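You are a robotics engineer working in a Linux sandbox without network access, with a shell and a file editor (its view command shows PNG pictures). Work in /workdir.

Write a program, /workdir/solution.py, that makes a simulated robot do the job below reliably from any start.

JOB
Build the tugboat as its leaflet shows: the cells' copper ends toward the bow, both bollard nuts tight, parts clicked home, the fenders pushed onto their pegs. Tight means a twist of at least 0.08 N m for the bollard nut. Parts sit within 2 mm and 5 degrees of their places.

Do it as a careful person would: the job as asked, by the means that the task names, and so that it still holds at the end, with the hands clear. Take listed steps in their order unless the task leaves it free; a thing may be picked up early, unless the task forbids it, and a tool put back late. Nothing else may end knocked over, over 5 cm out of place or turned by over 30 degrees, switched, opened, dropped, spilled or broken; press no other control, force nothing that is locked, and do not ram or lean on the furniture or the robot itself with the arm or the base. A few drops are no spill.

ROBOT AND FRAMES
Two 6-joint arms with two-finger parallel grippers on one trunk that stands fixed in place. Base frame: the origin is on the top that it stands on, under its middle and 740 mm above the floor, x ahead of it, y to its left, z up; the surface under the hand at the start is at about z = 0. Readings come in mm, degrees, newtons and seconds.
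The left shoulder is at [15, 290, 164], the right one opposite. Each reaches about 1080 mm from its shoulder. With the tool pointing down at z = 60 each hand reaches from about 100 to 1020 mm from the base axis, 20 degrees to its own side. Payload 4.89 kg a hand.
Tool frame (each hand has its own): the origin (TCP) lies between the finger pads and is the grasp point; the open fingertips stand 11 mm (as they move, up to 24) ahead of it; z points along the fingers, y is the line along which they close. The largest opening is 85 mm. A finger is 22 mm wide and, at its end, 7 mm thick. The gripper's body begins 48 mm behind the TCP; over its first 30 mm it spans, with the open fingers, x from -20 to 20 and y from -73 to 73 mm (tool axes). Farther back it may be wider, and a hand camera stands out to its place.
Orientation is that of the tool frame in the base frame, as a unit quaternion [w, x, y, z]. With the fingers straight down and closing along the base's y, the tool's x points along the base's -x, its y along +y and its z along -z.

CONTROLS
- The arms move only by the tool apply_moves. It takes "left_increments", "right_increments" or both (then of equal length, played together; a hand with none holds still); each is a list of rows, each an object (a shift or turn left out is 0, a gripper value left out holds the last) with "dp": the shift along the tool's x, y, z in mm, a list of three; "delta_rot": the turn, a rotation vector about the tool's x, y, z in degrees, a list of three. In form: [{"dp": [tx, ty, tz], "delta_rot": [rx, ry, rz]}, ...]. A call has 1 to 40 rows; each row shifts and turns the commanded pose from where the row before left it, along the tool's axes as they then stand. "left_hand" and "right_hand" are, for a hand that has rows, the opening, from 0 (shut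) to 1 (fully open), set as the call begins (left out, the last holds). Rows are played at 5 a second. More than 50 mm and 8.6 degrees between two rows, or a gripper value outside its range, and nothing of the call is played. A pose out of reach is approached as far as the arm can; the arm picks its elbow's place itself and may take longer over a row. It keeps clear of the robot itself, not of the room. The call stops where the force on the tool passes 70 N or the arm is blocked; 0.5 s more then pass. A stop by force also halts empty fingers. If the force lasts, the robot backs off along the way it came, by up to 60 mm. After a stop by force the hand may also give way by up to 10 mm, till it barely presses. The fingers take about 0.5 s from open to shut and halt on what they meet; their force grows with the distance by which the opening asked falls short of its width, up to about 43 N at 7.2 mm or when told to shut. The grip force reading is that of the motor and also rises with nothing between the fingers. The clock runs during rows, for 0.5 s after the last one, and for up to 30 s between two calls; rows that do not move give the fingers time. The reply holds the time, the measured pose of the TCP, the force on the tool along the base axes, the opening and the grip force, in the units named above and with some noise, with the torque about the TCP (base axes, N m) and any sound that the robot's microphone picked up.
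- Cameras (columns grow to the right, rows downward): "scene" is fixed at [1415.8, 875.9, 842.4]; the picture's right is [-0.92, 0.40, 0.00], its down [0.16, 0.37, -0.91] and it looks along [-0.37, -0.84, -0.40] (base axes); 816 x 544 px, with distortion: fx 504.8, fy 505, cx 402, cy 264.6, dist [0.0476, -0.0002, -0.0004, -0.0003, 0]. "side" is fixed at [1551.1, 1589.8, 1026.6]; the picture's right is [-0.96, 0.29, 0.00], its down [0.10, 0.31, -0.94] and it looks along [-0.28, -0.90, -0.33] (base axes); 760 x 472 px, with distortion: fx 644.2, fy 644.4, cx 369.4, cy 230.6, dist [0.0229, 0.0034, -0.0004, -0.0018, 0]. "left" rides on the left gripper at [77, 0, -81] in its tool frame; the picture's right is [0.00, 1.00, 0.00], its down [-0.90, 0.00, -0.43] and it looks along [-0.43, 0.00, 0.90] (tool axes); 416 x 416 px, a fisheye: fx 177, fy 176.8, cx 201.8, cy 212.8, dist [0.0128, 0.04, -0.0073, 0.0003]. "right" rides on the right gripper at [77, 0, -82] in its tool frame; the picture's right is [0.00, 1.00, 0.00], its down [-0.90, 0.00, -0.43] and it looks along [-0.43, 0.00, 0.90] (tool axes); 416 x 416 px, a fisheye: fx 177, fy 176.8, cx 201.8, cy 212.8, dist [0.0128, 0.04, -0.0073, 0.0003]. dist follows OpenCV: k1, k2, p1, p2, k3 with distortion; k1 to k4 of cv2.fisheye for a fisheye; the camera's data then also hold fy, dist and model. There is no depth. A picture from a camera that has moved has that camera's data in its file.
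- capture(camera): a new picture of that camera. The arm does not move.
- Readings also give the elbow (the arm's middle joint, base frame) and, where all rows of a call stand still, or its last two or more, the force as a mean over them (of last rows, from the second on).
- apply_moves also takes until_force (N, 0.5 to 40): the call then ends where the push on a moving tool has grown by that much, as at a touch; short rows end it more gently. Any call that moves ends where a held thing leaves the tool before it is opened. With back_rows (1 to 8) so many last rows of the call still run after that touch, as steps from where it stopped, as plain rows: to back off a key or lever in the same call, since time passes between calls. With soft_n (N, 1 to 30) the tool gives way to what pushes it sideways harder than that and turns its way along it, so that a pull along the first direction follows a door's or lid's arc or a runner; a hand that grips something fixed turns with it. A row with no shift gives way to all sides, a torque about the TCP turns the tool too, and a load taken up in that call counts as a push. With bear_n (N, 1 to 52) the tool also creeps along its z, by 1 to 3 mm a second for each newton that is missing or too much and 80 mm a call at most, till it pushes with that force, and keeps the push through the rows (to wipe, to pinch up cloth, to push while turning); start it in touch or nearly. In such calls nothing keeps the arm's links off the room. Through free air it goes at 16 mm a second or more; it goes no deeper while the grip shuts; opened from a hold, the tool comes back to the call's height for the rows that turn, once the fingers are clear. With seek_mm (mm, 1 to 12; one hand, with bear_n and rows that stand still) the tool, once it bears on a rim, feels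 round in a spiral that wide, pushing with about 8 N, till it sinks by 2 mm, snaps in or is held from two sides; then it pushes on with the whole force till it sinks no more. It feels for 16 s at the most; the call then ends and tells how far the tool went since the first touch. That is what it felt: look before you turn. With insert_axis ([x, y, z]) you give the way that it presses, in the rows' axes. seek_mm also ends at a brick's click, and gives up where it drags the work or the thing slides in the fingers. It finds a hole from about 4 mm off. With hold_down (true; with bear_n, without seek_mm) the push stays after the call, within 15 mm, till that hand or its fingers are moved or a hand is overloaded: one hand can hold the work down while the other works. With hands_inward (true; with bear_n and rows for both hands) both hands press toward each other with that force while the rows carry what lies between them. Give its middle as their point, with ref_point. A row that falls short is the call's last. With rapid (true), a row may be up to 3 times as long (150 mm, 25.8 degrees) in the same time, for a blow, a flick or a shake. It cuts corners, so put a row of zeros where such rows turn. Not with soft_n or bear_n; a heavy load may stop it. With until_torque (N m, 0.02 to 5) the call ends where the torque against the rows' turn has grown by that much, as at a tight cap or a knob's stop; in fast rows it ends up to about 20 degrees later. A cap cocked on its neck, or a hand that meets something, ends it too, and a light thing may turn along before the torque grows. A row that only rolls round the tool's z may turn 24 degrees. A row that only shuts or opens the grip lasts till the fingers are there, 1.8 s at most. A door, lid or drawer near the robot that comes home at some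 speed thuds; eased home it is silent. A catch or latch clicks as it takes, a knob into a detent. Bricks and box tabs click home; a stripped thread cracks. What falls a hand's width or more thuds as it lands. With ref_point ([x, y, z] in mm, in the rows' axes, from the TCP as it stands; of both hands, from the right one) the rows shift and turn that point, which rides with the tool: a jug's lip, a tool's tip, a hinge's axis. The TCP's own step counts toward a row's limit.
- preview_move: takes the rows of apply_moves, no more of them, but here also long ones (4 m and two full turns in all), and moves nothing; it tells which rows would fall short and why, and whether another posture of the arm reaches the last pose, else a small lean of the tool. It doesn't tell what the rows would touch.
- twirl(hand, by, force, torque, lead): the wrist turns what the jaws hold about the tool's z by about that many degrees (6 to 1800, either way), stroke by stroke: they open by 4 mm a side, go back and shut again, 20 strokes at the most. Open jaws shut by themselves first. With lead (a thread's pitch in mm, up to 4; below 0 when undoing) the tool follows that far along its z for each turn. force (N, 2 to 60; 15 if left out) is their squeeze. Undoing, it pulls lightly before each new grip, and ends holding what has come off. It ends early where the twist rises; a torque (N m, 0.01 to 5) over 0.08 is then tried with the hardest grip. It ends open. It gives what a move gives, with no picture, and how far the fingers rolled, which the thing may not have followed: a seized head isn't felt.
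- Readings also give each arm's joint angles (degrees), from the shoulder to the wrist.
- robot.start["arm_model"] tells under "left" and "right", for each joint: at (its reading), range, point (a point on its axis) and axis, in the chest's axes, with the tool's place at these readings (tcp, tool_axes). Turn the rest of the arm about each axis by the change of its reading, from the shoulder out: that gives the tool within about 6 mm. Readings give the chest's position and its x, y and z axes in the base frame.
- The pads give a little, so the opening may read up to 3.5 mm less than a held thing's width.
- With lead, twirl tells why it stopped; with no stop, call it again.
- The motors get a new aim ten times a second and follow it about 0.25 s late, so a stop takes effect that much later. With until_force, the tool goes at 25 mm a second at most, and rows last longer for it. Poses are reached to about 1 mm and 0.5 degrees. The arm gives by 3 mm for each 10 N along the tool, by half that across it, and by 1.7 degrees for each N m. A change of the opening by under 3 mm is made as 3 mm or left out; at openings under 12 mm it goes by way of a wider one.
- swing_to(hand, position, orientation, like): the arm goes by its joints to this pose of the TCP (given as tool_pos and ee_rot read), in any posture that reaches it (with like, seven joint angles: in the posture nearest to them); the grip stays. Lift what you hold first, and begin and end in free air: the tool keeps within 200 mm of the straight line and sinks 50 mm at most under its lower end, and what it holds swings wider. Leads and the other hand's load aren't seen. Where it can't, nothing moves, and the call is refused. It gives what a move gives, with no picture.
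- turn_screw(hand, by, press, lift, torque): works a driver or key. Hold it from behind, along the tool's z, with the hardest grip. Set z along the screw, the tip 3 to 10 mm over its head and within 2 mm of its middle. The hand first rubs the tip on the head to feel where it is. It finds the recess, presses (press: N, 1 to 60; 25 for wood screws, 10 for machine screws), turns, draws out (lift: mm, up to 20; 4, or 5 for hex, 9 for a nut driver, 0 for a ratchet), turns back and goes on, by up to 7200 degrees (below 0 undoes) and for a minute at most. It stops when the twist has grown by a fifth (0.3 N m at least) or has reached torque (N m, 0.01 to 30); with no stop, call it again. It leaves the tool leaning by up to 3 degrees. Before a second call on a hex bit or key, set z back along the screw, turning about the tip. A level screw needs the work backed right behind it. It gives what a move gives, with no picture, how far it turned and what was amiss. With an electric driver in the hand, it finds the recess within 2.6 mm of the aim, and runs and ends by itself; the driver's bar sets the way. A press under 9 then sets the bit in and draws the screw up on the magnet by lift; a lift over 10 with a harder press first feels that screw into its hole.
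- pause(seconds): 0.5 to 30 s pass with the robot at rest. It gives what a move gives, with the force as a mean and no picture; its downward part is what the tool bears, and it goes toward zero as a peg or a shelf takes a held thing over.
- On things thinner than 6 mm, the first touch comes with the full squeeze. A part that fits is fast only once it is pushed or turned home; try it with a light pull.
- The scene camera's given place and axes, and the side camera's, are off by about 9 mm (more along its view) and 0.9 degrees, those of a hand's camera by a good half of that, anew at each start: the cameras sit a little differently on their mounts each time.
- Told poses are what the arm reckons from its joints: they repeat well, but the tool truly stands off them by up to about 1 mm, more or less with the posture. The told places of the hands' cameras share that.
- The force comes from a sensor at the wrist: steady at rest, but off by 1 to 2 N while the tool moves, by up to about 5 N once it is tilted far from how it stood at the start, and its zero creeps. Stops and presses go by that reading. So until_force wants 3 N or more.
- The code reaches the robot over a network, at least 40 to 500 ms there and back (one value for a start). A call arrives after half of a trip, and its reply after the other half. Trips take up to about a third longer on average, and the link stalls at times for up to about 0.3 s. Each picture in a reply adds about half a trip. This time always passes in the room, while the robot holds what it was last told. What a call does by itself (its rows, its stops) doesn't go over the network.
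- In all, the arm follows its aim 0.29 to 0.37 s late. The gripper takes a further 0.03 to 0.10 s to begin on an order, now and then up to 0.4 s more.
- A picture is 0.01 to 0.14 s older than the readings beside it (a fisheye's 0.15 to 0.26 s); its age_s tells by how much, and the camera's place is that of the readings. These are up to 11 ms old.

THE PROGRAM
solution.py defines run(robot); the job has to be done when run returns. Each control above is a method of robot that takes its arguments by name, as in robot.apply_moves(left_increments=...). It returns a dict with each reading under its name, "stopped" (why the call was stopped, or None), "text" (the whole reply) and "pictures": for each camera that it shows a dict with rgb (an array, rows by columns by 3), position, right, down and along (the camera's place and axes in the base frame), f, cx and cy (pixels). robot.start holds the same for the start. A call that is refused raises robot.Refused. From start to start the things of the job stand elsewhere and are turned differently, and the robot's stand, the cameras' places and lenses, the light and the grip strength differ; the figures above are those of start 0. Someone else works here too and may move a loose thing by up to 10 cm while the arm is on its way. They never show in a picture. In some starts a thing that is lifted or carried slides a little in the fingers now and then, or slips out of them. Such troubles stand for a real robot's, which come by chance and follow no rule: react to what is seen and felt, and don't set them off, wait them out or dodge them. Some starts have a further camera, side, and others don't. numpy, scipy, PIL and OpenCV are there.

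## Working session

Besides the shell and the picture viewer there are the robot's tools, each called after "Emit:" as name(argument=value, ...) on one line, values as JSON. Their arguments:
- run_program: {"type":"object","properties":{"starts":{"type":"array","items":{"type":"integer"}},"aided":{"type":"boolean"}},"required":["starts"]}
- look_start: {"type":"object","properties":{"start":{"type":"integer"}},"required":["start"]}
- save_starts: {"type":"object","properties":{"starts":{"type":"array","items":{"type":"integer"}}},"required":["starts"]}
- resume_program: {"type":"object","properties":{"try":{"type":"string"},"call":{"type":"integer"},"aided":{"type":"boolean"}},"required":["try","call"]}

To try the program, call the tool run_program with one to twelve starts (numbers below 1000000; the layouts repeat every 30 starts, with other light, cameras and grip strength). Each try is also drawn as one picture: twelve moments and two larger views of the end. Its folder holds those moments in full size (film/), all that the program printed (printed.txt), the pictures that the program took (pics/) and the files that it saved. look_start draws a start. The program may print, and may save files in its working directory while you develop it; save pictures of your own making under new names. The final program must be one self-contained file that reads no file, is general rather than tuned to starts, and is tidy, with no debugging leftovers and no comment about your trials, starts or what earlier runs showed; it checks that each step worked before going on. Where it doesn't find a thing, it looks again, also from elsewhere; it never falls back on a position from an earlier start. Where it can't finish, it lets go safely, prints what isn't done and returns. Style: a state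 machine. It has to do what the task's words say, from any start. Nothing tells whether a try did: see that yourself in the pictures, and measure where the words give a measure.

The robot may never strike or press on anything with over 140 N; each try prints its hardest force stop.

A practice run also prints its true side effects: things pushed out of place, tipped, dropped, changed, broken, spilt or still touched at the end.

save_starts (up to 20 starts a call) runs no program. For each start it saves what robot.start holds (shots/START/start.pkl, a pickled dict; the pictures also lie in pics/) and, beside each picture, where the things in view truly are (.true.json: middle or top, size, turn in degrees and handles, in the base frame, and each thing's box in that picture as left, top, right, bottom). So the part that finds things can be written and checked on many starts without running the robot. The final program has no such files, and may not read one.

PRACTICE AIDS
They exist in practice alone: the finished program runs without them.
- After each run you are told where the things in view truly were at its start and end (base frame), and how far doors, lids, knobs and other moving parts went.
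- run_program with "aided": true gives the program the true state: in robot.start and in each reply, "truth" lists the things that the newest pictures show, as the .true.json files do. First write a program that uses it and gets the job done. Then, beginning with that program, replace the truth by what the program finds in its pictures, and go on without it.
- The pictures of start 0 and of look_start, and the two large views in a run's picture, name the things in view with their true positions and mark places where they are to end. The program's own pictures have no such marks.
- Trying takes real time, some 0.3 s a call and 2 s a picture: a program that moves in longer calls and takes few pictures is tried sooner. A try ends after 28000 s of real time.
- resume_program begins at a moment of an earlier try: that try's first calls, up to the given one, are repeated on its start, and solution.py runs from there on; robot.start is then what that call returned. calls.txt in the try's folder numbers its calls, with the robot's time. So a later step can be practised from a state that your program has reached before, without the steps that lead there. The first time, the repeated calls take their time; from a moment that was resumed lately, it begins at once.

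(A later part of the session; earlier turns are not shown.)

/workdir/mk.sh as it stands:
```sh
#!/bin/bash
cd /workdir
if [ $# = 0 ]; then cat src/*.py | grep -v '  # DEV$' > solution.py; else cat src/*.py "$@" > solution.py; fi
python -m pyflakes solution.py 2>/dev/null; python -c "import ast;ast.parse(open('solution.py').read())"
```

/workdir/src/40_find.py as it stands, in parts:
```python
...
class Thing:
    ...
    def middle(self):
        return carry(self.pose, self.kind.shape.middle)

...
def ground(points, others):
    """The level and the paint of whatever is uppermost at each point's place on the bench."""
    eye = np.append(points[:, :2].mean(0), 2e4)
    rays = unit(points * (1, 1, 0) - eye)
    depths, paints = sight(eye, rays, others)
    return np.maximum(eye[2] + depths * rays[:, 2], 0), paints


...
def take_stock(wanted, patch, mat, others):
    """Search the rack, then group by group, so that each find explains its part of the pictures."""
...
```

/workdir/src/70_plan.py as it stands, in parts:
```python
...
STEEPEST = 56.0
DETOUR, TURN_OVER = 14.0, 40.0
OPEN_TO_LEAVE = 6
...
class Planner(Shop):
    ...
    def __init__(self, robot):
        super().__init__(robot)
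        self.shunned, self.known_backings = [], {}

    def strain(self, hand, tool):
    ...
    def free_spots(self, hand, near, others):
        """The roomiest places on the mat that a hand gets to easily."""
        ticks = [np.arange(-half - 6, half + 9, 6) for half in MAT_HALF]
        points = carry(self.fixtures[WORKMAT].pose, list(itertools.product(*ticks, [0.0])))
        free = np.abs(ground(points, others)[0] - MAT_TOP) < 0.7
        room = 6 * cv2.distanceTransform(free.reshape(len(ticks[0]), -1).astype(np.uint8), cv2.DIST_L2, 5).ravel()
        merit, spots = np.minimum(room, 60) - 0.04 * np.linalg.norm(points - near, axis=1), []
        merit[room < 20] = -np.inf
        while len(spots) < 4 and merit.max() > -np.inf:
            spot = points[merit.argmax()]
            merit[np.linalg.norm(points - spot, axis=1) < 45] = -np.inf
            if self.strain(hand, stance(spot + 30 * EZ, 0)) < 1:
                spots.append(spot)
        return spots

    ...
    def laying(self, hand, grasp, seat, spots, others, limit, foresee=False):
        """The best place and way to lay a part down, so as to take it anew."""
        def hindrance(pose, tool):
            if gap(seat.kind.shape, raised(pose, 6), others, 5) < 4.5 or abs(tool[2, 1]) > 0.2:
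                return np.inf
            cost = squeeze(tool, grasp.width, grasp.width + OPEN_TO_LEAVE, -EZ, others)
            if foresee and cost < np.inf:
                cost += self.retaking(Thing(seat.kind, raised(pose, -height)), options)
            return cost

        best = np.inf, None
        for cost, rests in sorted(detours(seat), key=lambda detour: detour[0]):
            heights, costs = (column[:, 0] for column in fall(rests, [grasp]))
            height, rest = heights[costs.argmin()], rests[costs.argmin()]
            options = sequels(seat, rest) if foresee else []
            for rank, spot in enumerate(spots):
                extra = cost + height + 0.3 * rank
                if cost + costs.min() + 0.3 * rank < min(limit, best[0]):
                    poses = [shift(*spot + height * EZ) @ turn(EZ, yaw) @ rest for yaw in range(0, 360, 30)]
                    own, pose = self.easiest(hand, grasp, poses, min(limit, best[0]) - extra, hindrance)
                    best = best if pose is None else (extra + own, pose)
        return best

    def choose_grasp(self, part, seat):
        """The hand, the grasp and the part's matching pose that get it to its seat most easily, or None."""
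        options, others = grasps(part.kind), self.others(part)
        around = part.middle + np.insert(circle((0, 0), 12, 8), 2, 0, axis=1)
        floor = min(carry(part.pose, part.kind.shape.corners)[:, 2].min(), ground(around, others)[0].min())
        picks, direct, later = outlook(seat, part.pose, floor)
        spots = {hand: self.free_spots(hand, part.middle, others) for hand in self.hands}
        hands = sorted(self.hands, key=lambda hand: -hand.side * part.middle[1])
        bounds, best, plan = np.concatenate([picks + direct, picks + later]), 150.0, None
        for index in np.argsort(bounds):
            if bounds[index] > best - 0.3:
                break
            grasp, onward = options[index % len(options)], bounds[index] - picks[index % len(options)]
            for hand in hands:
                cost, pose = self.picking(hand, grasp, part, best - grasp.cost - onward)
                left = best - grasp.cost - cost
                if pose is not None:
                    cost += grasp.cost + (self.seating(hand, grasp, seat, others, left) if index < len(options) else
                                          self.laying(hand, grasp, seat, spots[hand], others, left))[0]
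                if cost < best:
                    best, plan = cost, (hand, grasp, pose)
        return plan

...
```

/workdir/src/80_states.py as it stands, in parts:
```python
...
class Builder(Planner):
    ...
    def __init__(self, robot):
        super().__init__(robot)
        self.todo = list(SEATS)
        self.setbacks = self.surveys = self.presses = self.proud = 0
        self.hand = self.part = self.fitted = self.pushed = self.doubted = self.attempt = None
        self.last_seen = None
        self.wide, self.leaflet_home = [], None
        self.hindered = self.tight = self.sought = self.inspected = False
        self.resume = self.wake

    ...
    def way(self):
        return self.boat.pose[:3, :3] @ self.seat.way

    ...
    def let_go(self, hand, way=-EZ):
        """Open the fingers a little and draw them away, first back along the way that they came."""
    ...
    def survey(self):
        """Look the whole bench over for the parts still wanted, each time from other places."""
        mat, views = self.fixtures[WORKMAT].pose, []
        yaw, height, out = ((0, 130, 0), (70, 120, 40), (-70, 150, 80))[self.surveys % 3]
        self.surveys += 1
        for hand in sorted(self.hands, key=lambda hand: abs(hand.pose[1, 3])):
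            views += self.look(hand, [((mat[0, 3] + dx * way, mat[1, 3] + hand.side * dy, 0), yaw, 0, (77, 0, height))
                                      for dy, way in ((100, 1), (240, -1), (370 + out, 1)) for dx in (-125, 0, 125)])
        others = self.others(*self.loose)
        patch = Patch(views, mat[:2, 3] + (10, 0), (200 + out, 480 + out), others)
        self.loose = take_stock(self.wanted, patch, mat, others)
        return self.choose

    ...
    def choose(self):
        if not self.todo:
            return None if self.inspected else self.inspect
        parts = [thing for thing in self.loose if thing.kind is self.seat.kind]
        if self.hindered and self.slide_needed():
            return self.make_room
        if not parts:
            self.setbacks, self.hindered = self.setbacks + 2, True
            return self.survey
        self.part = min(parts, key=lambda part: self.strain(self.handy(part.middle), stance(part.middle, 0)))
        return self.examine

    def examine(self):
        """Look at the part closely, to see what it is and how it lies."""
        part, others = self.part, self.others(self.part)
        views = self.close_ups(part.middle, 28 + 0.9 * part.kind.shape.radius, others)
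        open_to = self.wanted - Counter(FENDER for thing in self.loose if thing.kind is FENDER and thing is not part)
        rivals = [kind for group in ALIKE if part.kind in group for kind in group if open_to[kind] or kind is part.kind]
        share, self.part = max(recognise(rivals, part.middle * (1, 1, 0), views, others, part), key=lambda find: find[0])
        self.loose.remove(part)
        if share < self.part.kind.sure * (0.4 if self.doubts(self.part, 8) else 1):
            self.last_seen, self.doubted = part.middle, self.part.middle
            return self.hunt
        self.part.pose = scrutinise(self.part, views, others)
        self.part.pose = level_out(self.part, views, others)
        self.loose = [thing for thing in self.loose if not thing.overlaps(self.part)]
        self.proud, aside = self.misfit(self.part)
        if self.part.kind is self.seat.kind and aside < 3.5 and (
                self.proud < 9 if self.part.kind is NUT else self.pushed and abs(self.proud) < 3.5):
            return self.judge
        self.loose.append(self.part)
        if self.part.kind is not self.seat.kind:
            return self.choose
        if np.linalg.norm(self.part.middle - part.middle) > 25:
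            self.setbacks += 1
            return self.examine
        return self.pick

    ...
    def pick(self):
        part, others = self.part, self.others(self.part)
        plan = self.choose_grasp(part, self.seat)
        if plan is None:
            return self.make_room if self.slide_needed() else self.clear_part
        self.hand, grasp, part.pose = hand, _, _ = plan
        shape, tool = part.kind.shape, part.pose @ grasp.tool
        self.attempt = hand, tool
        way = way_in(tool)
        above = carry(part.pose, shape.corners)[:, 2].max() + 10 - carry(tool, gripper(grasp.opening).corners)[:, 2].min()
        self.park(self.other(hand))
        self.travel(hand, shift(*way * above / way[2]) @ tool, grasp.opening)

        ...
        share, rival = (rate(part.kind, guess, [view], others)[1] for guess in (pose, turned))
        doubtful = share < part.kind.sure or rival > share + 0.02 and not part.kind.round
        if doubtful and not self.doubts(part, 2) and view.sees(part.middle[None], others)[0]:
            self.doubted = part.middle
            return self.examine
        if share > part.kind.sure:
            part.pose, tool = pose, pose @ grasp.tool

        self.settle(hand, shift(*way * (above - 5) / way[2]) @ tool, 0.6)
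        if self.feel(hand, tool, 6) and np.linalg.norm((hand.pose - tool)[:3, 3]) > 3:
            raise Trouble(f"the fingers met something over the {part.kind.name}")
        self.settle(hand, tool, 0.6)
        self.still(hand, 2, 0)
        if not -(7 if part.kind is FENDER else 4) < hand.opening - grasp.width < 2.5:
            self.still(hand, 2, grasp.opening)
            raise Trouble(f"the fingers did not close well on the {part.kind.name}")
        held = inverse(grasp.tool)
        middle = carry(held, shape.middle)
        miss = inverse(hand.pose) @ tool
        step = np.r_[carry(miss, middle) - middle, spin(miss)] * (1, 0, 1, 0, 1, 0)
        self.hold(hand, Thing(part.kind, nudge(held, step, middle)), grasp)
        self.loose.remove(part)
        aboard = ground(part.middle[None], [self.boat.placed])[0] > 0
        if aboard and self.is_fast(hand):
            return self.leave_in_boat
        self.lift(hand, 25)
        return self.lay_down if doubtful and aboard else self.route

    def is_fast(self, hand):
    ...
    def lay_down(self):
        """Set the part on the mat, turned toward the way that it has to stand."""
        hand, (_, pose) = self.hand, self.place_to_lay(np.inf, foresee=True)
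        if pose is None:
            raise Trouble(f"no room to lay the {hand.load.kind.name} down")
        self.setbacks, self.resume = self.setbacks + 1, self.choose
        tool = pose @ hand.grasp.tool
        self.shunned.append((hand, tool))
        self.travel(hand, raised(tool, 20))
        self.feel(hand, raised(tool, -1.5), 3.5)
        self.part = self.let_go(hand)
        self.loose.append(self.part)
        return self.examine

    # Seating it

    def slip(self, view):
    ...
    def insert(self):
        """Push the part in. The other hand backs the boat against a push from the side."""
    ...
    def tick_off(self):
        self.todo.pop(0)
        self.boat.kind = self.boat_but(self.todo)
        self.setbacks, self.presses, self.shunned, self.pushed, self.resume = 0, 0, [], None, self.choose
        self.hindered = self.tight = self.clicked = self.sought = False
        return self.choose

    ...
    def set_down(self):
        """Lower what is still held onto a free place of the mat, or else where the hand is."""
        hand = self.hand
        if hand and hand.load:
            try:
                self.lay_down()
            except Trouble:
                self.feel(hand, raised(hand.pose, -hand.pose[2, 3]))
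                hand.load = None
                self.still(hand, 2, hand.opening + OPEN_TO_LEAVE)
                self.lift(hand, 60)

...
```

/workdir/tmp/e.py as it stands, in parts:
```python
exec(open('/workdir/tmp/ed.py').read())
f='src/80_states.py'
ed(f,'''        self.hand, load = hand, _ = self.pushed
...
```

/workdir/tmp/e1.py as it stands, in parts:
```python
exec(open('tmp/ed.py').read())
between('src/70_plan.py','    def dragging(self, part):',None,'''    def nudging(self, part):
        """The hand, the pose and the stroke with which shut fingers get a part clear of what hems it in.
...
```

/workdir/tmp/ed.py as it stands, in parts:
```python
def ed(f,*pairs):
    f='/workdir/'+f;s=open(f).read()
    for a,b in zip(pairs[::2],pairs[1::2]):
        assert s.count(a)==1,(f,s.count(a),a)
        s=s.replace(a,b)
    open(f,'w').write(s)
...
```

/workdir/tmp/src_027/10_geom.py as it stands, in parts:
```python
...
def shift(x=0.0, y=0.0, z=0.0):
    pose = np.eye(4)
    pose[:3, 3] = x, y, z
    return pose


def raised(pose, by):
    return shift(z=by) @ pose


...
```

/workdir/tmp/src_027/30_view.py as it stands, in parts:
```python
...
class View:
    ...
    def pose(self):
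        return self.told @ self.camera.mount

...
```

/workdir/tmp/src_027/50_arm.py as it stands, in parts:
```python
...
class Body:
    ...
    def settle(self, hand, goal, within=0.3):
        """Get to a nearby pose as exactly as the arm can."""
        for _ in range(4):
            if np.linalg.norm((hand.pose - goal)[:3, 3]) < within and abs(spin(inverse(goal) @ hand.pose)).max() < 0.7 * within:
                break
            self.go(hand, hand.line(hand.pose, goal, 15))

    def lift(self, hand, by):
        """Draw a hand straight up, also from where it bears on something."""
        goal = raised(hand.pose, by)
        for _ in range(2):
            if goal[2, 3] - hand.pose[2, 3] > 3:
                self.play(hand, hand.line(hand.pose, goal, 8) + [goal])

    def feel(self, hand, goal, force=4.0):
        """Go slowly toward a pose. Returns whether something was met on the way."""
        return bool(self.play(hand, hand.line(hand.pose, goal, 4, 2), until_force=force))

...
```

```bash
cd /workdir && cp -r src tmp/src_028 && cat tmp/ed.py && cat > tmp/p1.py <<'EOF'
import sys; sys.path.insert(0,'tmp')
from ed import *
ed('src/70_plan.py',
"DETOUR, TURN_OVER = 14.0, 40.0", "DETOUR, TURN_OVER, AGAIN = 14.0, 40.0, 10.0",
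"        self.shunned, self.known_backings = [], {}\n",
"        self.shunned, self.bumps, self.known_backings = [], [], {}\n        self.laid = 0\n",
'''        """The roomiest places on the mat that a hand gets to easily."""
''',
'''        """The roomiest places on the mat that a hand gets to easily: near a point at first, then near the boat."""
        near = self.boat.pose[:3, 3] if self.laid else near
''',
"        room = 6 * cv2.distanceTransform(",
"        for bump in self.bumps:\n            free &= np.linalg.norm((points - bump)[:, :2], axis=1) > 35\n        room = 6 * cv2.distanceTransform(",
'''                extra = cost + height + 0.3 * rank
                if cost + costs.min() + 0.3 * rank < min(limit, best[0]):
''',
'''                extra = cost + height + 0.3 * rank + AGAIN * self.laid
                if extra - height + costs.min() < min(limit, best[0]):
''',
'''        bounds, best, plan = np.concatenate([picks + direct, picks + later]), 150.0, None
''',
'''        bounds = np.concatenate([picks + direct, picks + later + AGAIN * self.laid])
        best, plan = 150.0 + AGAIN * self.laid, None
''')
ed('src/80_states.py',
"self.setbacks = self.surveys = self.presses = self.proud = 0", "self.setbacks = self.surveys = self.presses = self.fumbles = self.proud = 0",
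"        self.loose = take_stock(self.wanted, patch, mat, others)\n", "        self.loose, self.bumps = take_stock(self.wanted, patch, mat, others), []\n",
'''        if not parts:
            self.setbacks, self.hindered = self.setbacks + 2, True
            return self.survey
''',
'''        if not parts:
            self.setbacks, self.hindered = self.setbacks + 2, True
        if not parts or self.bumps:
            return self.survey
''',
'''        plan = self.choose_grasp(part, self.seat)
        if plan is None:
''',
'''        plan = self.choose_grasp(part, self.seat) if self.fumbles < 3 else None
        if plan is None:
            self.fumbles = 0
''',
'''        self.settle(hand, shift(*way * (above - 5) / way[2]) @ tool, 0.6)
        if self.feel(hand, tool, 6) and np.linalg.norm((hand.pose - tool)[:3, 3]) > 3:
''',
'''        aboard = ground(part.middle[None], [self.boat.placed])[0] > 0
        self.fumbles += 1
        self.settle(hand, shift(*way * (above - 5) / way[2]) @ tool, 0.6)
        if self.feel(hand, tool, 6) and np.linalg.norm((hand.pose - tool)[:3, 3]) > 3:
            self.bumps += [] if aboard else [part.middle]
''',
'''        self.loose.remove(part)
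        aboard = ground(part.middle[None], [self.boat.placed])[0] > 0
''',
'''        self.loose.remove(part)
        self.fumbles = 0
''',
'''        self.feel(hand, raised(tool, -1.5), 3.5)
        self.part = self.let_go(hand)
''',
'''        self.feel(hand, raised(tool, -1.5), 3.5)
        if hand.pose[2, 3] > tool[2, 3] + 4 and len(self.bumps) < 2:
            self.bumps.append(pose[:3, 3])
            self.lift(hand, 25)
            return self.lay_down
        self.part, self.laid = self.let_go(hand), self.laid + 1
''',
'''        self.setbacks, self.presses, self.shunned, self.pushed, self.resume = 0, 0, [], None, self.choose
''',
'''        self.setbacks = self.presses = self.laid = 0
        self.shunned, self.pushed, self.resume = [], None, self.choose
''',
'''        if hand and hand.load:
            try:
''',
'''        while hand and hand.load:
            try:
''')
EOF
python tmp/p1.py && ./mk.sh dev/hook.py
grep -h -B1 "lay_down>" runs/02[2-8]_start*/trace.txt | grep feel | head -5; grep -c "lay_down>" runs/028_start*/trace.txt; grep -h "met something" runs/02[2-8]_start*/trace.txt | cut -c1-70 | sort | uniq -c
```

```text
def ed(f,*pairs):
    f='/workdir/'+f;s=open(f).read()
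    for a,b in zip(pairs[::2],pairs[1::2]):
        assert s.count(a)==1,(f,s.count(a),a)
        s=s.replace(a,b)
    open(f,'w').write(s)
def between(f,a,b,new):
    f='/workdir/'+f;s=open(f).read();assert s.count(a)==1,(a,s.count(a));i=s.index(a);j=s.index(b,i+1) if b else len(s)
    open(f,'w').write(s[:i]+new+s[j:])
    feel3.5 r at [ 528.4 -292.1   34. ] F[0.3 0.2 0.7] w49.9 row 6 (right hand): TOUCH 
    feel3.5 r at [ 532.1 -264.1   32.9] F[0.5 0.1 0.4] w49.9 row 6 (right hand): TOUCH 
    feel3.5 l at [570.  122.   34.1] F[-1.3  1.3 -1. ] w29.9  
    feel3.5 l at [449.3  81.   38.8] F[-1.1  1.   0.2] w25.5 row 6 (left hand): TOUCH 
    feel3.5 r at [545.8   4.8  43.5] F[ 0.4  0.6 -0.1] w42.1 row 6 (right hand): TOUCH 
runs/028_start120/trace.txt:4
runs/028_start121/trace.txt:1
runs/028_start125/trace.txt:5
runs/028_start126/trace.txt:7
runs/028_start127/trace.txt:4
runs/028_start129/trace.txt:20
runs/028_start133/trace.txt:5
runs/028_start140/trace.txt:2
runs/028_start143/trace.txt:16
runs/028_start144/trace.txt:13
runs/028_start147/trace.txt:14
runs/028_start149/trace.txt:18
      1   pick TROUBLE Trouble('the fingers met something over the deck') t201
      1   pick TROUBLE Trouble('the fingers met something over the deck') t217
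      1   pick TROUBLE Trouble('the fingers met something over the deck') t723
      1   pick TROUBLE Trouble('the fingers met something over the mast') t186
      1   pick TROUBLE Trouble('the fingers met something over the mast') t189
      3   pick TROUBLE Trouble('the fingers met something over the winch') t12
      3   pick TROUBLE Trouble('the fingers met something over the winch') t13
      3   pick TROUBLE Trouble('the fingers met something over the winch') t14
```

```bash
cd /workdir && grep -h "feel3.5" runs/02[2-8]_start*/trace.txt | grep -o "row [0-9]*" | sort | uniq -c; grep -H "feel3.5.*row [1-5] " runs/02[2-8]_start*/trace.txt | head -20; awk 'length>120{print FILENAME":"FNR": "length}' src/*.py | wc -l; awk 'length>120{print FILENAME":"FNR": "$0}' src/*.py
```

```text
      2 row 2
      4 row 5
    151 row 6
runs/025_start46/trace.txt:    feel3.5 r at [ 525.4 -167.3   37.4] F[-0.2 -0.5  1.3] w18.9 row 5 (right hand): TOUCH 
runs/027_start67/trace.txt:    feel3.5 r at [567.4 -76.5  48.8] F[-0.3  0.7  1.3] w56.8 row 5 (right hand): TOUCH 
runs/027_start68/trace.txt:    feel3.5 l at [560.4  85.3  79.6] F[-1.6  2.4  5.1] w30.0 row 2 (left hand): TOUCH {'heard': 'pop'}
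runs/027_start70/trace.txt:    feel3.5 l at [418.8 143.7  47.1] F[0.3 0.5 1.2] w56.0 row 5 (left hand): TOUCH 
runs/028_start120/trace.txt:    feel3.5 l at [618.2  39.   49.3] F[-0.6 -0.7  1.7] w30.0 row 5 (left hand): TOUCH 
runs/028_start149/trace.txt:    feel3.5 l at [419.9 160.9  88.3] F[0.5 0.6 0.4] w56.3 row 2 (left hand): TOUCH 
7
src/40_find.py:195:     poses = [polish(kind, pose, views, others, 0.6) for pose in guesses(kind, thing.middle * (1, 1, 0), views, others, 14)]
src/50_arm.py:127:             if hand.load and ("left the tool" in (reply["stopped"] or "") or hand.opening < 0.7 * hand.grasp.width - 2.5):
src/50_arm.py:155:             if np.linalg.norm((hand.pose - goal)[:3, 3]) < within and abs(spin(inverse(goal) @ hand.pose)).max() < 0.7 * within:
src/70_plan.py:46:     return np.einsum("pi,gij,gkj->pgk", np.array(poses)[:, 2], [grasp.tool for grasp in options], tips, optimize=True).min(2)
src/80_states.py:231:         share, self.part = max(recognise(rivals, part.middle * (1, 1, 0), views, others, part), key=lambda find: find[0])
src/80_states.py:285:         above = carry(part.pose, shape.corners)[:, 2].max() + 10 - carry(tool, gripper(grasp.opening).corners)[:, 2].min()
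src/80_states.py:405:         self.report = (new[0] - old[0]) / most, old[0] / most, (carry(pose, shape.middle) - carry(before, shape.middle)) @ axes, spin(inverse(before) @ pose)  # DEV
```

```bash
cd /workdir && cat src/00_head.py src/10_geom.py src/20_kit.py
```

```text
"""Build the kit tugboat as its leaflet shows.

The parts are found by fitting their shapes to pictures from the hand cameras. A state machine then
takes each part through look, pick, turn over where needed, seat and check, in the leaflet's order.
Lengths are in mm, angles in degrees, forces in N; poses are 4 x 4 matrices.
"""

import functools
import itertools
from collections import Counter
from dataclasses import dataclass, field

import cv2
import numpy as np
from scipy.optimize import least_squares
from scipy.spatial import ConvexHull
from scipy.spatial.distance import cdist
from scipy.spatial.transform import Rotation

# ---------------------------------------------------------------------------------------------
# Poses and solids
# ---------------------------------------------------------------------------------------------

EX, EY, EZ = np.eye(3)
(MAT, BENCH, WHITE, BLACK, YELLOW, RED, GREEN, COPPER, TAN, STEEL, BLUE, CREAM, GREY, WOOD, ANY,
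 NOTHING) = range(16)


def unit(v):
    return v / np.maximum(np.linalg.norm(v, axis=-1, keepdims=True), 1e-12)


def shift(x=0.0, y=0.0, z=0.0):
    pose = np.eye(4)
    pose[:3, 3] = x, y, z
    return pose


def raised(pose, by):
    return shift(z=by) @ pose


def turn(axis, degrees):
    pose = np.eye(4)
    pose[:3, :3] = Rotation.from_rotvec(np.asarray(axis, float) * degrees, degrees=True).as_matrix()
    return pose


def inverse(pose):
    out = np.eye(4)
    out[:3, :3] = pose[:3, :3].T
    out[:3, 3] = -pose[:3, :3].T @ pose[:3, 3]
    return out


def carry(pose, points):
    return np.asarray(points, float) @ pose[:3, :3].T + pose[:3, 3]


def spin(pose):
    """The rotation vector of a pose, in degrees."""
    return Rotation.from_matrix(pose[:3, :3]).as_rotvec(degrees=True)


def angle(a, b):
    """The angle between two directions."""
    return float(np.degrees(np.arccos(np.clip(unit(a) @ unit(b), -1, 1))))


def nudge(pose, step, about):
    """Shift a pose by step[:3] and turn it by step[3:] about a point, all in the outer frame."""
    return shift(*(about + step[:3])) @ turn(step[3:], 1) @ shift(*-about) @ pose


def heading(v):
    return float(np.degrees(np.arctan2(v[1], v[0])))


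def wrap(degrees, period=360.0):
    return (degrees + period / 2) % period - period / 2


class Solid:
    """A convex piece of one paint. Its lines are the edges that a picture may show."""

    def __init__(self, paint, corners, lines=(), rod=None):
        self.paint, self.lines, self.rod = paint, lines, rod
        self.corners = np.array(corners, float)
        self.hull = ConvexHull(self.corners)
        _, first = np.unique(np.round(self.hull.equations, 3) + 0.0, axis=0, return_index=True)
        self.planes = self.hull.equations[first]

    def moved(self, pose):
        rod = self.rod and (*carry(pose, self.rod[:2]), self.rod[2])
        return Solid(self.paint, carry(pose, self.corners), [carry(pose, l) for l in self.lines], rod)

    def skin(self, spacing):
        """Rows of a point of the surface, its outward normal, the area it stands for, its paint."""
        rows = []
        for plane in self.planes:
            face = self.corners[np.abs(self.corners @ plane[:3] + plane[3]) < 0.05]
            reach = np.linalg.norm(face[1:] - face[0], axis=1)
            u = unit(face[1 + reach.argmin()] - face[0])
            axes = np.array([u, np.cross(plane[:3], u)])
            flat = (face - face[0]) @ axes.T
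            sizes = np.ptp(flat, axis=0)
            counts = np.maximum(1, np.round(sizes / spacing))
            ticks = [lo + (np.arange(n) + 0.5) * size / n for lo, size, n in zip(flat.min(0), sizes, counts)]
            grid = face[0] + np.array(list(itertools.product(*ticks))) @ axes
            grid = grid[(grid @ self.planes[:, :3].T + self.planes[:, 3]).max(1) < 0.05]
            rest = [*plane[:3], np.prod(sizes / counts), self.paint]
            rows.append(np.hstack([grid, np.tile(rest, (len(grid), 1))]))
        return np.concatenate(rows)


def prism(paint, outline, lo, hi, axis=2, smooth=False, rod=None):
    """An outline swept along an axis. A smooth one shows no edges along its sides."""
    ends = [np.insert(np.array(outline, float), axis, level, axis=1) for level in (lo, hi)]
    lines = [np.vstack([end, end[:1]]) for end in ends]
    if not smooth:
        lines += [np.array(pair) for pair in zip(*ends)]
    return Solid(paint, np.vstack(ends), lines, rod)


def circle(middle, radius, sides, phase=0.0):
    steps = np.radians(phase + np.arange(sides) * 360 / sides)
    return np.array(middle, float) + radius * np.column_stack([np.cos(steps), np.sin(steps)])


def box(paint, x, y, z):
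    return prism(paint, [(x[0], y[0]), (x[1], y[0]), (x[1], y[1]), (x[0], y[1])], *z)


def rod(paint, radius, span, middle=(0, 0), axis=2):
    ends = [np.insert(np.array(middle, float), axis, level) for level in span]
    outline = circle(middle, radius * 1.012, 16)
    return prism(paint, outline, *span, axis, smooth=True, rod=(*ends, radius))


def cone(paint, radii, span):
    foot, top = (np.insert(circle((0, 0), radius * 1.012, 16), 2, level, axis=1) for radius, level in zip(radii, span))
    return Solid(paint, np.vstack([foot, top]), [np.vstack([top, top[:1]])])


def both(half):
    return -half, half


def along(line, spacing):
    """Evenly spread points of a polyline and its direction at each."""
    steps = np.diff(line, axis=0)
    marks = np.r_[0, np.cumsum(np.linalg.norm(steps, axis=1))]
    count = max(1, round(marks[-1] / spacing + 0.013))
    at = (np.arange(count) + 0.507) * marks[-1] / count
    leg = np.searchsorted(marks, at) - 1
    share = (at - marks[leg]) / (marks[leg + 1] - marks[leg])
    return line[leg] + steps[leg] * share[:, None], unit(steps[leg])


class Shape:
    """A rigid thing made of solids."""

    def __init__(self, solids, spacing=2.5):
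        self.solids, self.spacing = solids, spacing
        self.planes = np.concatenate([s.planes for s in solids])
        self.starts = np.cumsum([0] + [len(s.planes) for s in solids[:-1]])
        self.paints = np.array([s.paint for s in solids])
        self.corners = np.concatenate([s.corners for s in solids])
        self.middle = (self.corners.min(0) + self.corners.max(0)) / 2
        self.radius = np.linalg.norm(self.corners - self.middle, axis=1).max()
        edges = [along(line, spacing) for s in solids for line in s.lines]
        self.edge_points = np.concatenate([e[0] for e in edges] or [np.zeros((0, 3))])
        self.edge_ways = np.concatenate([e[1] for e in edges] or [np.zeros((0, 3))])
        self.rods = [(*along(np.array(s.rod[:2]), spacing), s.rod[2]) for s in solids if s.rod]

    def distance(self, points):
        """A lower bound on each point's distance from the shape; negative inside."""
        heights = points @ self.planes[:, :3].T + self.planes[:, 3]
        return np.maximum.reduceat(heights, self.starts, axis=1).min(1)

    def faces(self, points):
        """The number of the plane that each point of the surface lies in."""
        heights = points @ self.planes[:, :3].T + self.planes[:, 3]
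        owners = np.searchsorted(self.starts, np.arange(len(self.planes)), side="right") - 1
        inmost = np.maximum.reduceat(heights, self.starts, axis=1).argmin(1)
        return np.where(owners == inmost[:, None], heights, -np.inf).argmax(1)

    def cast(self, eye, rays):
        """How far each ray from the eye goes before it meets the shape, and the paint there."""
        if len(rays) > 1 and len(rays) * len(self.planes) > 3e5:
            halves = [self.cast(eye, half) for half in np.array_split(rays, 2)]
            return tuple(np.concatenate(pair) for pair in zip(*halves))
        heights = (self.planes[:, :3] @ eye + self.planes[:, 3]).astype(np.float32)
        slopes = rays.astype(np.float32) @ self.planes[:, :3].T.astype(np.float32)
        slopes[slopes == 0] = 1e-9
        meets = -heights / slopes
        enter = np.maximum.reduceat(np.where(slopes < 0, meets, -np.inf), self.starts, axis=1)
        leave = np.minimum.reduceat(np.where(slopes > 0, meets, np.inf), self.starts, axis=1)
        enter[(enter > leave) | (leave < 0)] = np.inf
        first = enter.argmin(1)
        depth = enter[np.arange(len(rays)), first]
        return depth, np.where(np.isfinite(depth), self.paints[first], NOTHING)

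    def edges(self, eye):
        """Points and directions of all edges, with the limbs of the rods as seen from the eye."""
        points, ways = [self.edge_points], [self.edge_ways]
        for spine, way, radius in self.rods:
            out = eye - spine[0]
            out = out - way[0] * (out @ way[0])
            lean = radius / max(np.linalg.norm(out), 1e-6)
            if lean < 0.9:
                side = np.cross(way[0], unit(out)) * np.sqrt(1 - lean ** 2)
                points += [spine + radius * (unit(out) * lean + sign * side) for sign in (1, -1)]
                ways += [way, way]
        return np.concatenate(points), np.concatenate(ways)

    def skin(self):
        """The rows of Solid.skin for the outer surface."""
        rows = np.concatenate([s.skin(1.5 * self.spacing) for s in self.solids])
        return rows[self.distance(rows[:, :3] + 0.1 * rows[:, 3:6]) > 0]

    def cloud(self):
        """Points all over the outside, to check for room."""
        return np.concatenate([self.skin[:, :3], self.edge_points, self.corners])


# ---------------------------------------------------------------------------------------------
# The shapes of the hand and the kit. The boat's x points to the bow, its y to port.
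# ---------------------------------------------------------------------------------------------

WIDEST = 85.0
MAT_TOP = 9.0
MAT_HALF = np.array([155.0, 320.0])
DECK_LINE = np.array([
    (-120, 3), (-118.5, 10), (-115.5, 19.7), (-110.5, 29), (-103.5, 36.4), (-94.5, 41.5),
    (-83.5, 45.4), (-69.5, 47.4), (-50, 48), (30, 47.6), (50.5, 44.6), (65.5, 40.5), (80.5, 33.8),
    (95.5, 24.3), (107.5, 13.9), (114, 6.5), (116.5, 1.5)])
FLOOR, RIM, DECK_TOP = 6.0, 42.0, 46.0
STUDS = (94.0, -102.0)
PEGS, PEG_LEVEL, PEG_END = (15.0, -45.0), 27.0, 62.0


def tip_lead(opening):
    """How far the fingertips stand ahead of the TCP at an opening."""
    return np.sqrt(57.5 ** 2 - (opening / 2 - 5.7) ** 2) - 33


@functools.lru_cache(maxsize=None)
def gripper(opening, margin=0.0):
    """The hand in the tool's frame, at a whole number of mm of opening."""
    tip, pad, m = tip_lead(opening), opening / 2, margin
    finger = [(pad - m, tip + m), (pad + 7.5 + m, tip + m), (pad + 11.5 + m, tip - 10),
              (pad + 12 + m, tip - 38), (pad - m, tip - 38)]
    links = [(pad + 1 - m, tip - 38), (pad + 13 + m, tip - 36), (pad + 33 + m, tip - 45),
             (70, -94), (7, -94), (7, -76)]
    solids = [box(BLACK, both(21 + m), both(38 + m), (-104, -48 + m)),
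              rod(BLACK, 39 + m, (-205, -96)),
              box(BLACK, (-55, -28), both(19), (-122, -80))]
    for side in (1, -1):
        solids += [prism(BLACK, np.array(finger) * (side, 1), *both(11 + m), axis=0),
                   prism(BLACK, np.array(links) * (side, 1), *both(20 + m), axis=0)]
    if not margin:
        camera = [(36, -128), (36, -116), (62, -92), (86, -81), (102, -107), (76, -120)]
        solids.append(prism(BLACK, camera, -16, 16, axis=1))
    return Shape(solids, 4.0)


def deck_outline(stern=0.0, bow=0.0, side=0.0):
    """The boat's outline, drawn in by so much at its stern, bow and sides."""
    x, y = np.vstack([DECK_LINE, DECK_LINE[::-1] * (1, -1)]).T
    return np.column_stack([x * (1 - np.where(x < 0, stern, bow) / 120), y * (1 - side / 48)])


def wall(paint, loops, shown):
    """A closed wall through loops of (outline, level); the first so many loops show as edges."""
    loops = [np.insert(outline, 2, level, axis=1) for outline, level in loops]
    pieces = [[loop[[k - 1, k]] for loop in loops] for k in range(len(loops[0]))]
    return [Solid(paint, np.vstack(piece), piece[:shown]) for piece in pieces]


def hull_solids(decked):
    outer, inner, floor = deck_outline(), deck_outline(4, 6, 4), deck_outline(10.6, 10.6, 8.1)
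    solids = [rod(STEEL, 2.5, (RIM, 58), (x, 0)) for x in STUDS]
    solids += [rod(BLUE, 5, span, (x, PEG_LEVEL), axis=1)
               for x in PEGS for span in ((44, PEG_END), (-PEG_END, -44))]
    if decked:
        corners = [np.insert(outer, 2, RIM, axis=1), np.insert(floor, 2, 0, axis=1)]
        return solids + [Solid(BLUE, np.vstack(corners))]
    solids += wall(BLUE, [(outer, RIM), (inner, RIM), (floor, FLOOR + 0.1),
                          ((outer + 2 * floor) / 3, FLOOR)], 3)
    solids += [Solid(BLUE, prism(BLUE, floor, 0, FLOOR).corners)]
    solids += [rod(BLUE, 5, (FLOOR, RIM), (x, 0)) for x in STUDS]
    for x in (34, 66):
        rings = [circle((x, 0), radius, 12) for radius in (10.6, 13.1)]
        solids += wall(BLUE, [(ring, level) for level in (13, FLOOR) for ring in rings], 2)
    solids += [box(BLUE, x, y, (FLOOR, 16.5)) for x, y in (
        ((-83.3, -81), both(13)), ((-55.3, -53), both(13)),
        ((-83.3, -53), (10.7, 13)), ((-83.3, -53), (-13, -10.7)))]
    solids += [box(BLACK, x, both(26), (FLOOR, top))
               for x, top in (((-46.6, -43.9), 22.8), ((-43.9, 7.6), 12.2), ((7.6, 10.7), 22.8))]
    return solids + [box(ANY, (x - 2.4, x + 2.4), (y - 1.5, y + 1.5), (12.2, 18.8))
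                     for x in (-37, 1) for y in (-24, -6, 6, 24)]


def mat_shape():
    """The mat, seen from the middle of its top, with the rests that are fixed on it."""
    solids = [box(MAT, *map(both, MAT_HALF), (-MAT_TOP, 0)),
              box(GREY, (-122, -48), (-276, -176), (0, 4)),
              box(GREY, (5, 75), (-268, -232), (0, 4)),
              rod(GREY, 14, (0, 4), (65, 268)), rod(GREY, 8, (4, 13.5), (65, 268)),
              rod(ANY, 3.5, (4, 13.6), (65, 268)),
              box(GREY, (84, 96), both(51), (0, 3))]
    solids += [box(GREY, x, (-276, -176), (4, 10)) for x in ((-122, -115.5), (-102.5, -67.5), (-54.5, -48))]
    solids += [Solid(GREY, box(GREY, (-122, -48), y, (4, 10)).corners)
               for y in ((-276, -270.5), (-241.5, -210.5), (-181.5, -176))]
    solids += [box(GREY, (x - 1.3, x + 1.3), (-268, -232), (4, 6.5)) for x in (9, 26, 54, 71)]
    solids += [box(GREY, (60, 120), (y - 4, y + 4), (0, 10)) for y in (-55, 55)]
    return Shape(solids, 5.0)


def octagon(a, b, cut):
    quarter = np.array([(a, b - cut), (a - cut, b)])
    half = np.vstack([quarter, quarter[::-1] * (-1, 1)])
    return np.vstack([half, -half])


@dataclass(eq=False)
class Kind:
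    """A sort of part.

    Its z is up on the boat; a round one is the same all round that axis. `downs` are the directions
    of its frame that may point down where it lies. A grip is a point between the fingers, the axis
    along which they close and the width there. `twins` are the turns that leave it the same.
    """
    name: str
    shape: Shape
    downs: list
    grips: list = ()
    round: bool = False
    twins: tuple = ()

    @property
    def sure(self):
        """The least share of the best possible rating that shows such a part. Bare steel shows poorly."""
        return 0.18 if STEEL in self.shape.paints else 0.33


UPRIGHT, UPENDED = (0, 0, -1), (0, 0, 1)
SIDES = (0, 1, 0), (0, -1, 0), (1, 0, 0), (-1, 0, 0)
OVER, ABOUT = turn(EX, 180), turn(EZ, 180)

HULL = Kind("hull", Shape(hull_solids(False), 3.0), [UPRIGHT])
BENCHTOP = Kind("bench", Shape([
    Solid(BENCH, box(BENCH, (-700, 0), both(600), (-2, 0)).corners, [np.array([(0, -600, 0), (0, 600, 0)])]),
    Solid(WOOD, box(WOOD, (0, 200), both(600), (-2, -0.5)).corners)], 12.0), [UPRIGHT])
WORKMAT = Kind("mat", mat_shape(), [UPRIGHT])
LEAFLET = Kind("leaflet", Shape([prism(WHITE, [(0, 8), (-150.5, 265), (-153.5, 263), (-3, 6)], -210, 210, axis=1)],
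                                10.0), [UPRIGHT])
SLUG = Kind("slug", Shape([rod(STEEL, 10, both(11))]), [UPRIGHT, (1, 0, 0)],
            [(0 * EZ, EY, 20), (6 * EZ, EY, 20), (0 * EZ, EZ, 22)], True, (OVER,))
CELL = Kind("cell", Shape([rod(GREEN, 7, (-25, 11)), rod(COPPER, 7, (11, 24)), rod(ANY, 2.5, (24, 25))]),
            [(1, 0, 0)], [(0 * EZ, EY, 14), (0 * EZ, EZ, 50)], True)
MOTOR = Kind("motor", Shape([
    rod(RED, 3.1, (-18, -10), axis=0), rod(ANY, 1, (-10, -6), axis=0),
    prism(STEEL, octagon(10, 8, 2), -6, 13.6, axis=0),
    prism(CREAM, octagon(9.5, 7.5, 1), 13.6, 18, axis=0)], 2.0),
    [UPRIGHT, (0, 1, 0), (1, 0, 0)],
    [((4, 0, 4), EY, 20), ((4, 0, 0), EY, 20), ((0, 0, 0), EX, 36), ((4, 0, 0), EZ, 16)], twins=(OVER,))
DECK = Kind("deck", Shape([
    prism(TAN, deck_outline(), 0, 4, smooth=True), box(TAN, (-26, 50), both(24), (4, 14)),
    box(TAN, (-64, -52), both(8), (4, 8))] + [rod(ANY, 3, (-0.1, 4.1), (x, 0)) for x in STUDS], 3.5),
    [UPRIGHT], [((-2, 0, 12), EY, 48)])
NUT = Kind("nut", Shape([cone(BLACK, (9.05, 8), (7, 8.3)), rod(BLACK, 9.05, (-3.8, 7)), rod(BLACK, 6.6, (-8.4, -3.8)),
                         rod(ANY, 2.5, (-8.5, -4))], 2.0),
           [UPRIGHT, UPENDED, (1, 0, -0.05)], [(3 * EZ, EY, 19), (-EZ, EY, 19), (0 * EZ, EZ, 17)], True)
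WINCH = Kind("winch", Shape([
    box(GREEN, both(10), both(15), (-12.5, -4)), rod(TAN, 6.4, both(12), (0, 4), axis=1),
    box(GREEN, both(8.7), (12, 15), (-4, 12.5)), box(GREEN, both(8.7), (-15, -12), (-4, 12.5)),
    box(ANY, both(6.5), both(8.5), (-12.6, -12))], 2.0),
    [UPRIGHT, (1, 0, 0.07), UPENDED, (0, 1, 0)], [(0 * EZ, EY, 30), (-7 * EZ, EX, 20)], twins=(ABOUT,))
CABIN = Kind("cabin", Shape([
    box(WHITE, both(42), both(28), (-20, 10)), box(WHITE, (4, 34), both(17), (10, 15)),
    rod(WHITE, 7.5, (10, 20), (-25, 0)), box(ANY, both(38.3), both(24.3), (-20.1, -19))]
    + [rod(BLACK, 5, both(28.2), (x, -1.5), axis=1) for x in (-24, 0, 24)], 3.0),
    [UPRIGHT, (0.08, 0, 1), *SIDES], [(0 * EZ, EY, 56), ((0, 24, -5), EZ, 30), ((0, -24, -5), EZ, 30)])
STACK = Kind("smokestack", Shape([rod(YELLOW, 13, (-22, 16)), rod(YELLOW, 7.6, (16, 22)), rod(ANY, 8, (-22.1, -20))]),
             [UPRIGHT, (1, 0, 0)], [(0 * EZ, EY, 26), (8 * EZ, EY, 26), (0 * EZ, EZ, 44)], True)
WHEELHOUSE = Kind("wheelhouse", Shape([
    box(WHITE, both(19), both(21), (-17, 13)), box(WHITE, both(10), both(10), (13, 17)),
    box(BLACK, (-4, 14), both(21.2), (-1.5, 10.5)), box(ANY, both(15.3), both(17.3), (-17.1, -16))]
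    + [box(BLACK, (18, 19.2), (y - 4.8, y + 4.8), (-1.5, 10.5)) for y in (-12, 0, 12)]),
    [UPRIGHT, UPENDED, *SIDES], [(2 * EZ, EY, 42), (2 * EZ, EX, 38)])
RING = Kind("stack ring", Shape([rod(BLACK, 13.3, both(5.5)), rod(ANY, 8, both(5.6))], 2.0),
            [UPRIGHT, (1, 0, 0)], [(2 * EZ, EY, 27), (0 * EZ, EZ, 11)], True, (OVER,))
ROOF = Kind("roof", Shape([box(RED, both(23.8), both(23.8), (0, 9)), rod(RED, 6.1, (9, 17)),
                           rod(ANY, 3.3, (9, 17.1)), box(ANY, both(10.8), both(10.8), (-0.1, 1))]),
            [UPRIGHT, UPENDED, (0.45, 0, 1), (1, 0, 0)], [(7 * EZ, EY, 48), (3 * EZ, EY, 48)],
            twins=tuple(turn(EZ, 90 * k) for k in (1, 2, 3)))
MAST = Kind("mast", Shape([rod(WHITE, 3, (-33, -7)), rod(YELLOW, 7, both(7)), rod(WHITE, 2, (7, 22.8))], 2.0),
            [(1, 0, -0.15), (1, 0, 0)], [(0 * EZ, EY, 14), (-5 * EZ, EZ, 56)], True)
FENDER = Kind("fender", Shape([rod(BLACK, 13.9, both(3.5)), rod(ANY, 5.4, both(5.5))]
                             + [cone(BLACK, (13.9, 11), (3.5 * side, 5.4 * side)) for side in (1, -1)], 2.0),
              [(1, 0, 0), UPRIGHT], [(0 * EZ, EY, 28), (0 * EZ, EZ, 11)], True, (OVER,))
ALIKE = ((DECK,), (CABIN,), (ROOF,), (STACK,), (WHEELHOUSE,), (CELL, WINCH), (MAST,),
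         (FENDER, RING, NUT, MOTOR, SLUG))
RACK = [shift(x, y, 18) @ turn(EY, 90) for x in (-109, -61) for y in (-256, -196)]


@dataclass(eq=False)
class Seat:
    """A place on the boat: how deep the part goes in, how far the tool may lean, which way it goes."""
    name: str
    kind: Kind
    pose: np.ndarray
    entry: float
    lean: float = 10.0
    way: np.ndarray = field(default_factory=lambda: -EZ)


SEATS = [
    Seat("forward slug", SLUG, shift(66, 0, 17), 7),
    Seat("aft slug", SLUG, shift(34, 0, 17), 7),
    Seat("port cell", CELL, shift(-18.5, 15, 19) @ turn(EY, 90), 11),
    Seat("starboard cell", CELL, shift(-18.5, -15, 19) @ turn(EY, 90), 11),
    Seat("motor", MOTOR, shift(-74, 0, 19.7), 5),
    Seat("deck", DECK, shift(0, 0, RIM), 16),
    *(Seat(f"{end} nut", NUT, shift(x, 0, 54.5), 11, 3) for end, x in zip(("bow", "stern"), STUDS)),
    Seat("winch", WINCH, shift(-58, 0, 58.5), 4),
    Seat("cabin", CABIN, shift(12, 0, 66), 10),
    Seat("smokestack", STACK, shift(-13, 0, 98), 10),
    Seat("wheelhouse", WHEELHOUSE, shift(31, 0, 93), 5),
    Seat("stack ring", RING, shift(-13, 0, 119.5), 6),
    Seat("roof", ROOF, shift(31, 0, 106), 4),
    Seat("mast", MAST, shift(31, 0, 148.5), 8, 55),
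    *(Seat(f"{end} {side} fender", FENDER, shift(x, sign * 53.5, PEG_LEVEL) @ turn(EX, 90), 14, 30, -sign * EY)
      for side, sign in (("starboard", -1), ("port", 1)) for end, x in zip(("forward", "aft"), PEGS))]


def boat_with(seats):
    """The boat with these seats filled."""
    decked = any(seat.kind is DECK for seat in seats)
    shown = [seat for seat in seats if not (decked and seat.kind in (SLUG, CELL, MOTOR))]
    parts = [solid.moved(seat.pose) for seat in shown for solid in seat.kind.shape.solids]
    return Kind("boat", Shape(hull_solids(decked) + parts, 3.0), [UPRIGHT])
```

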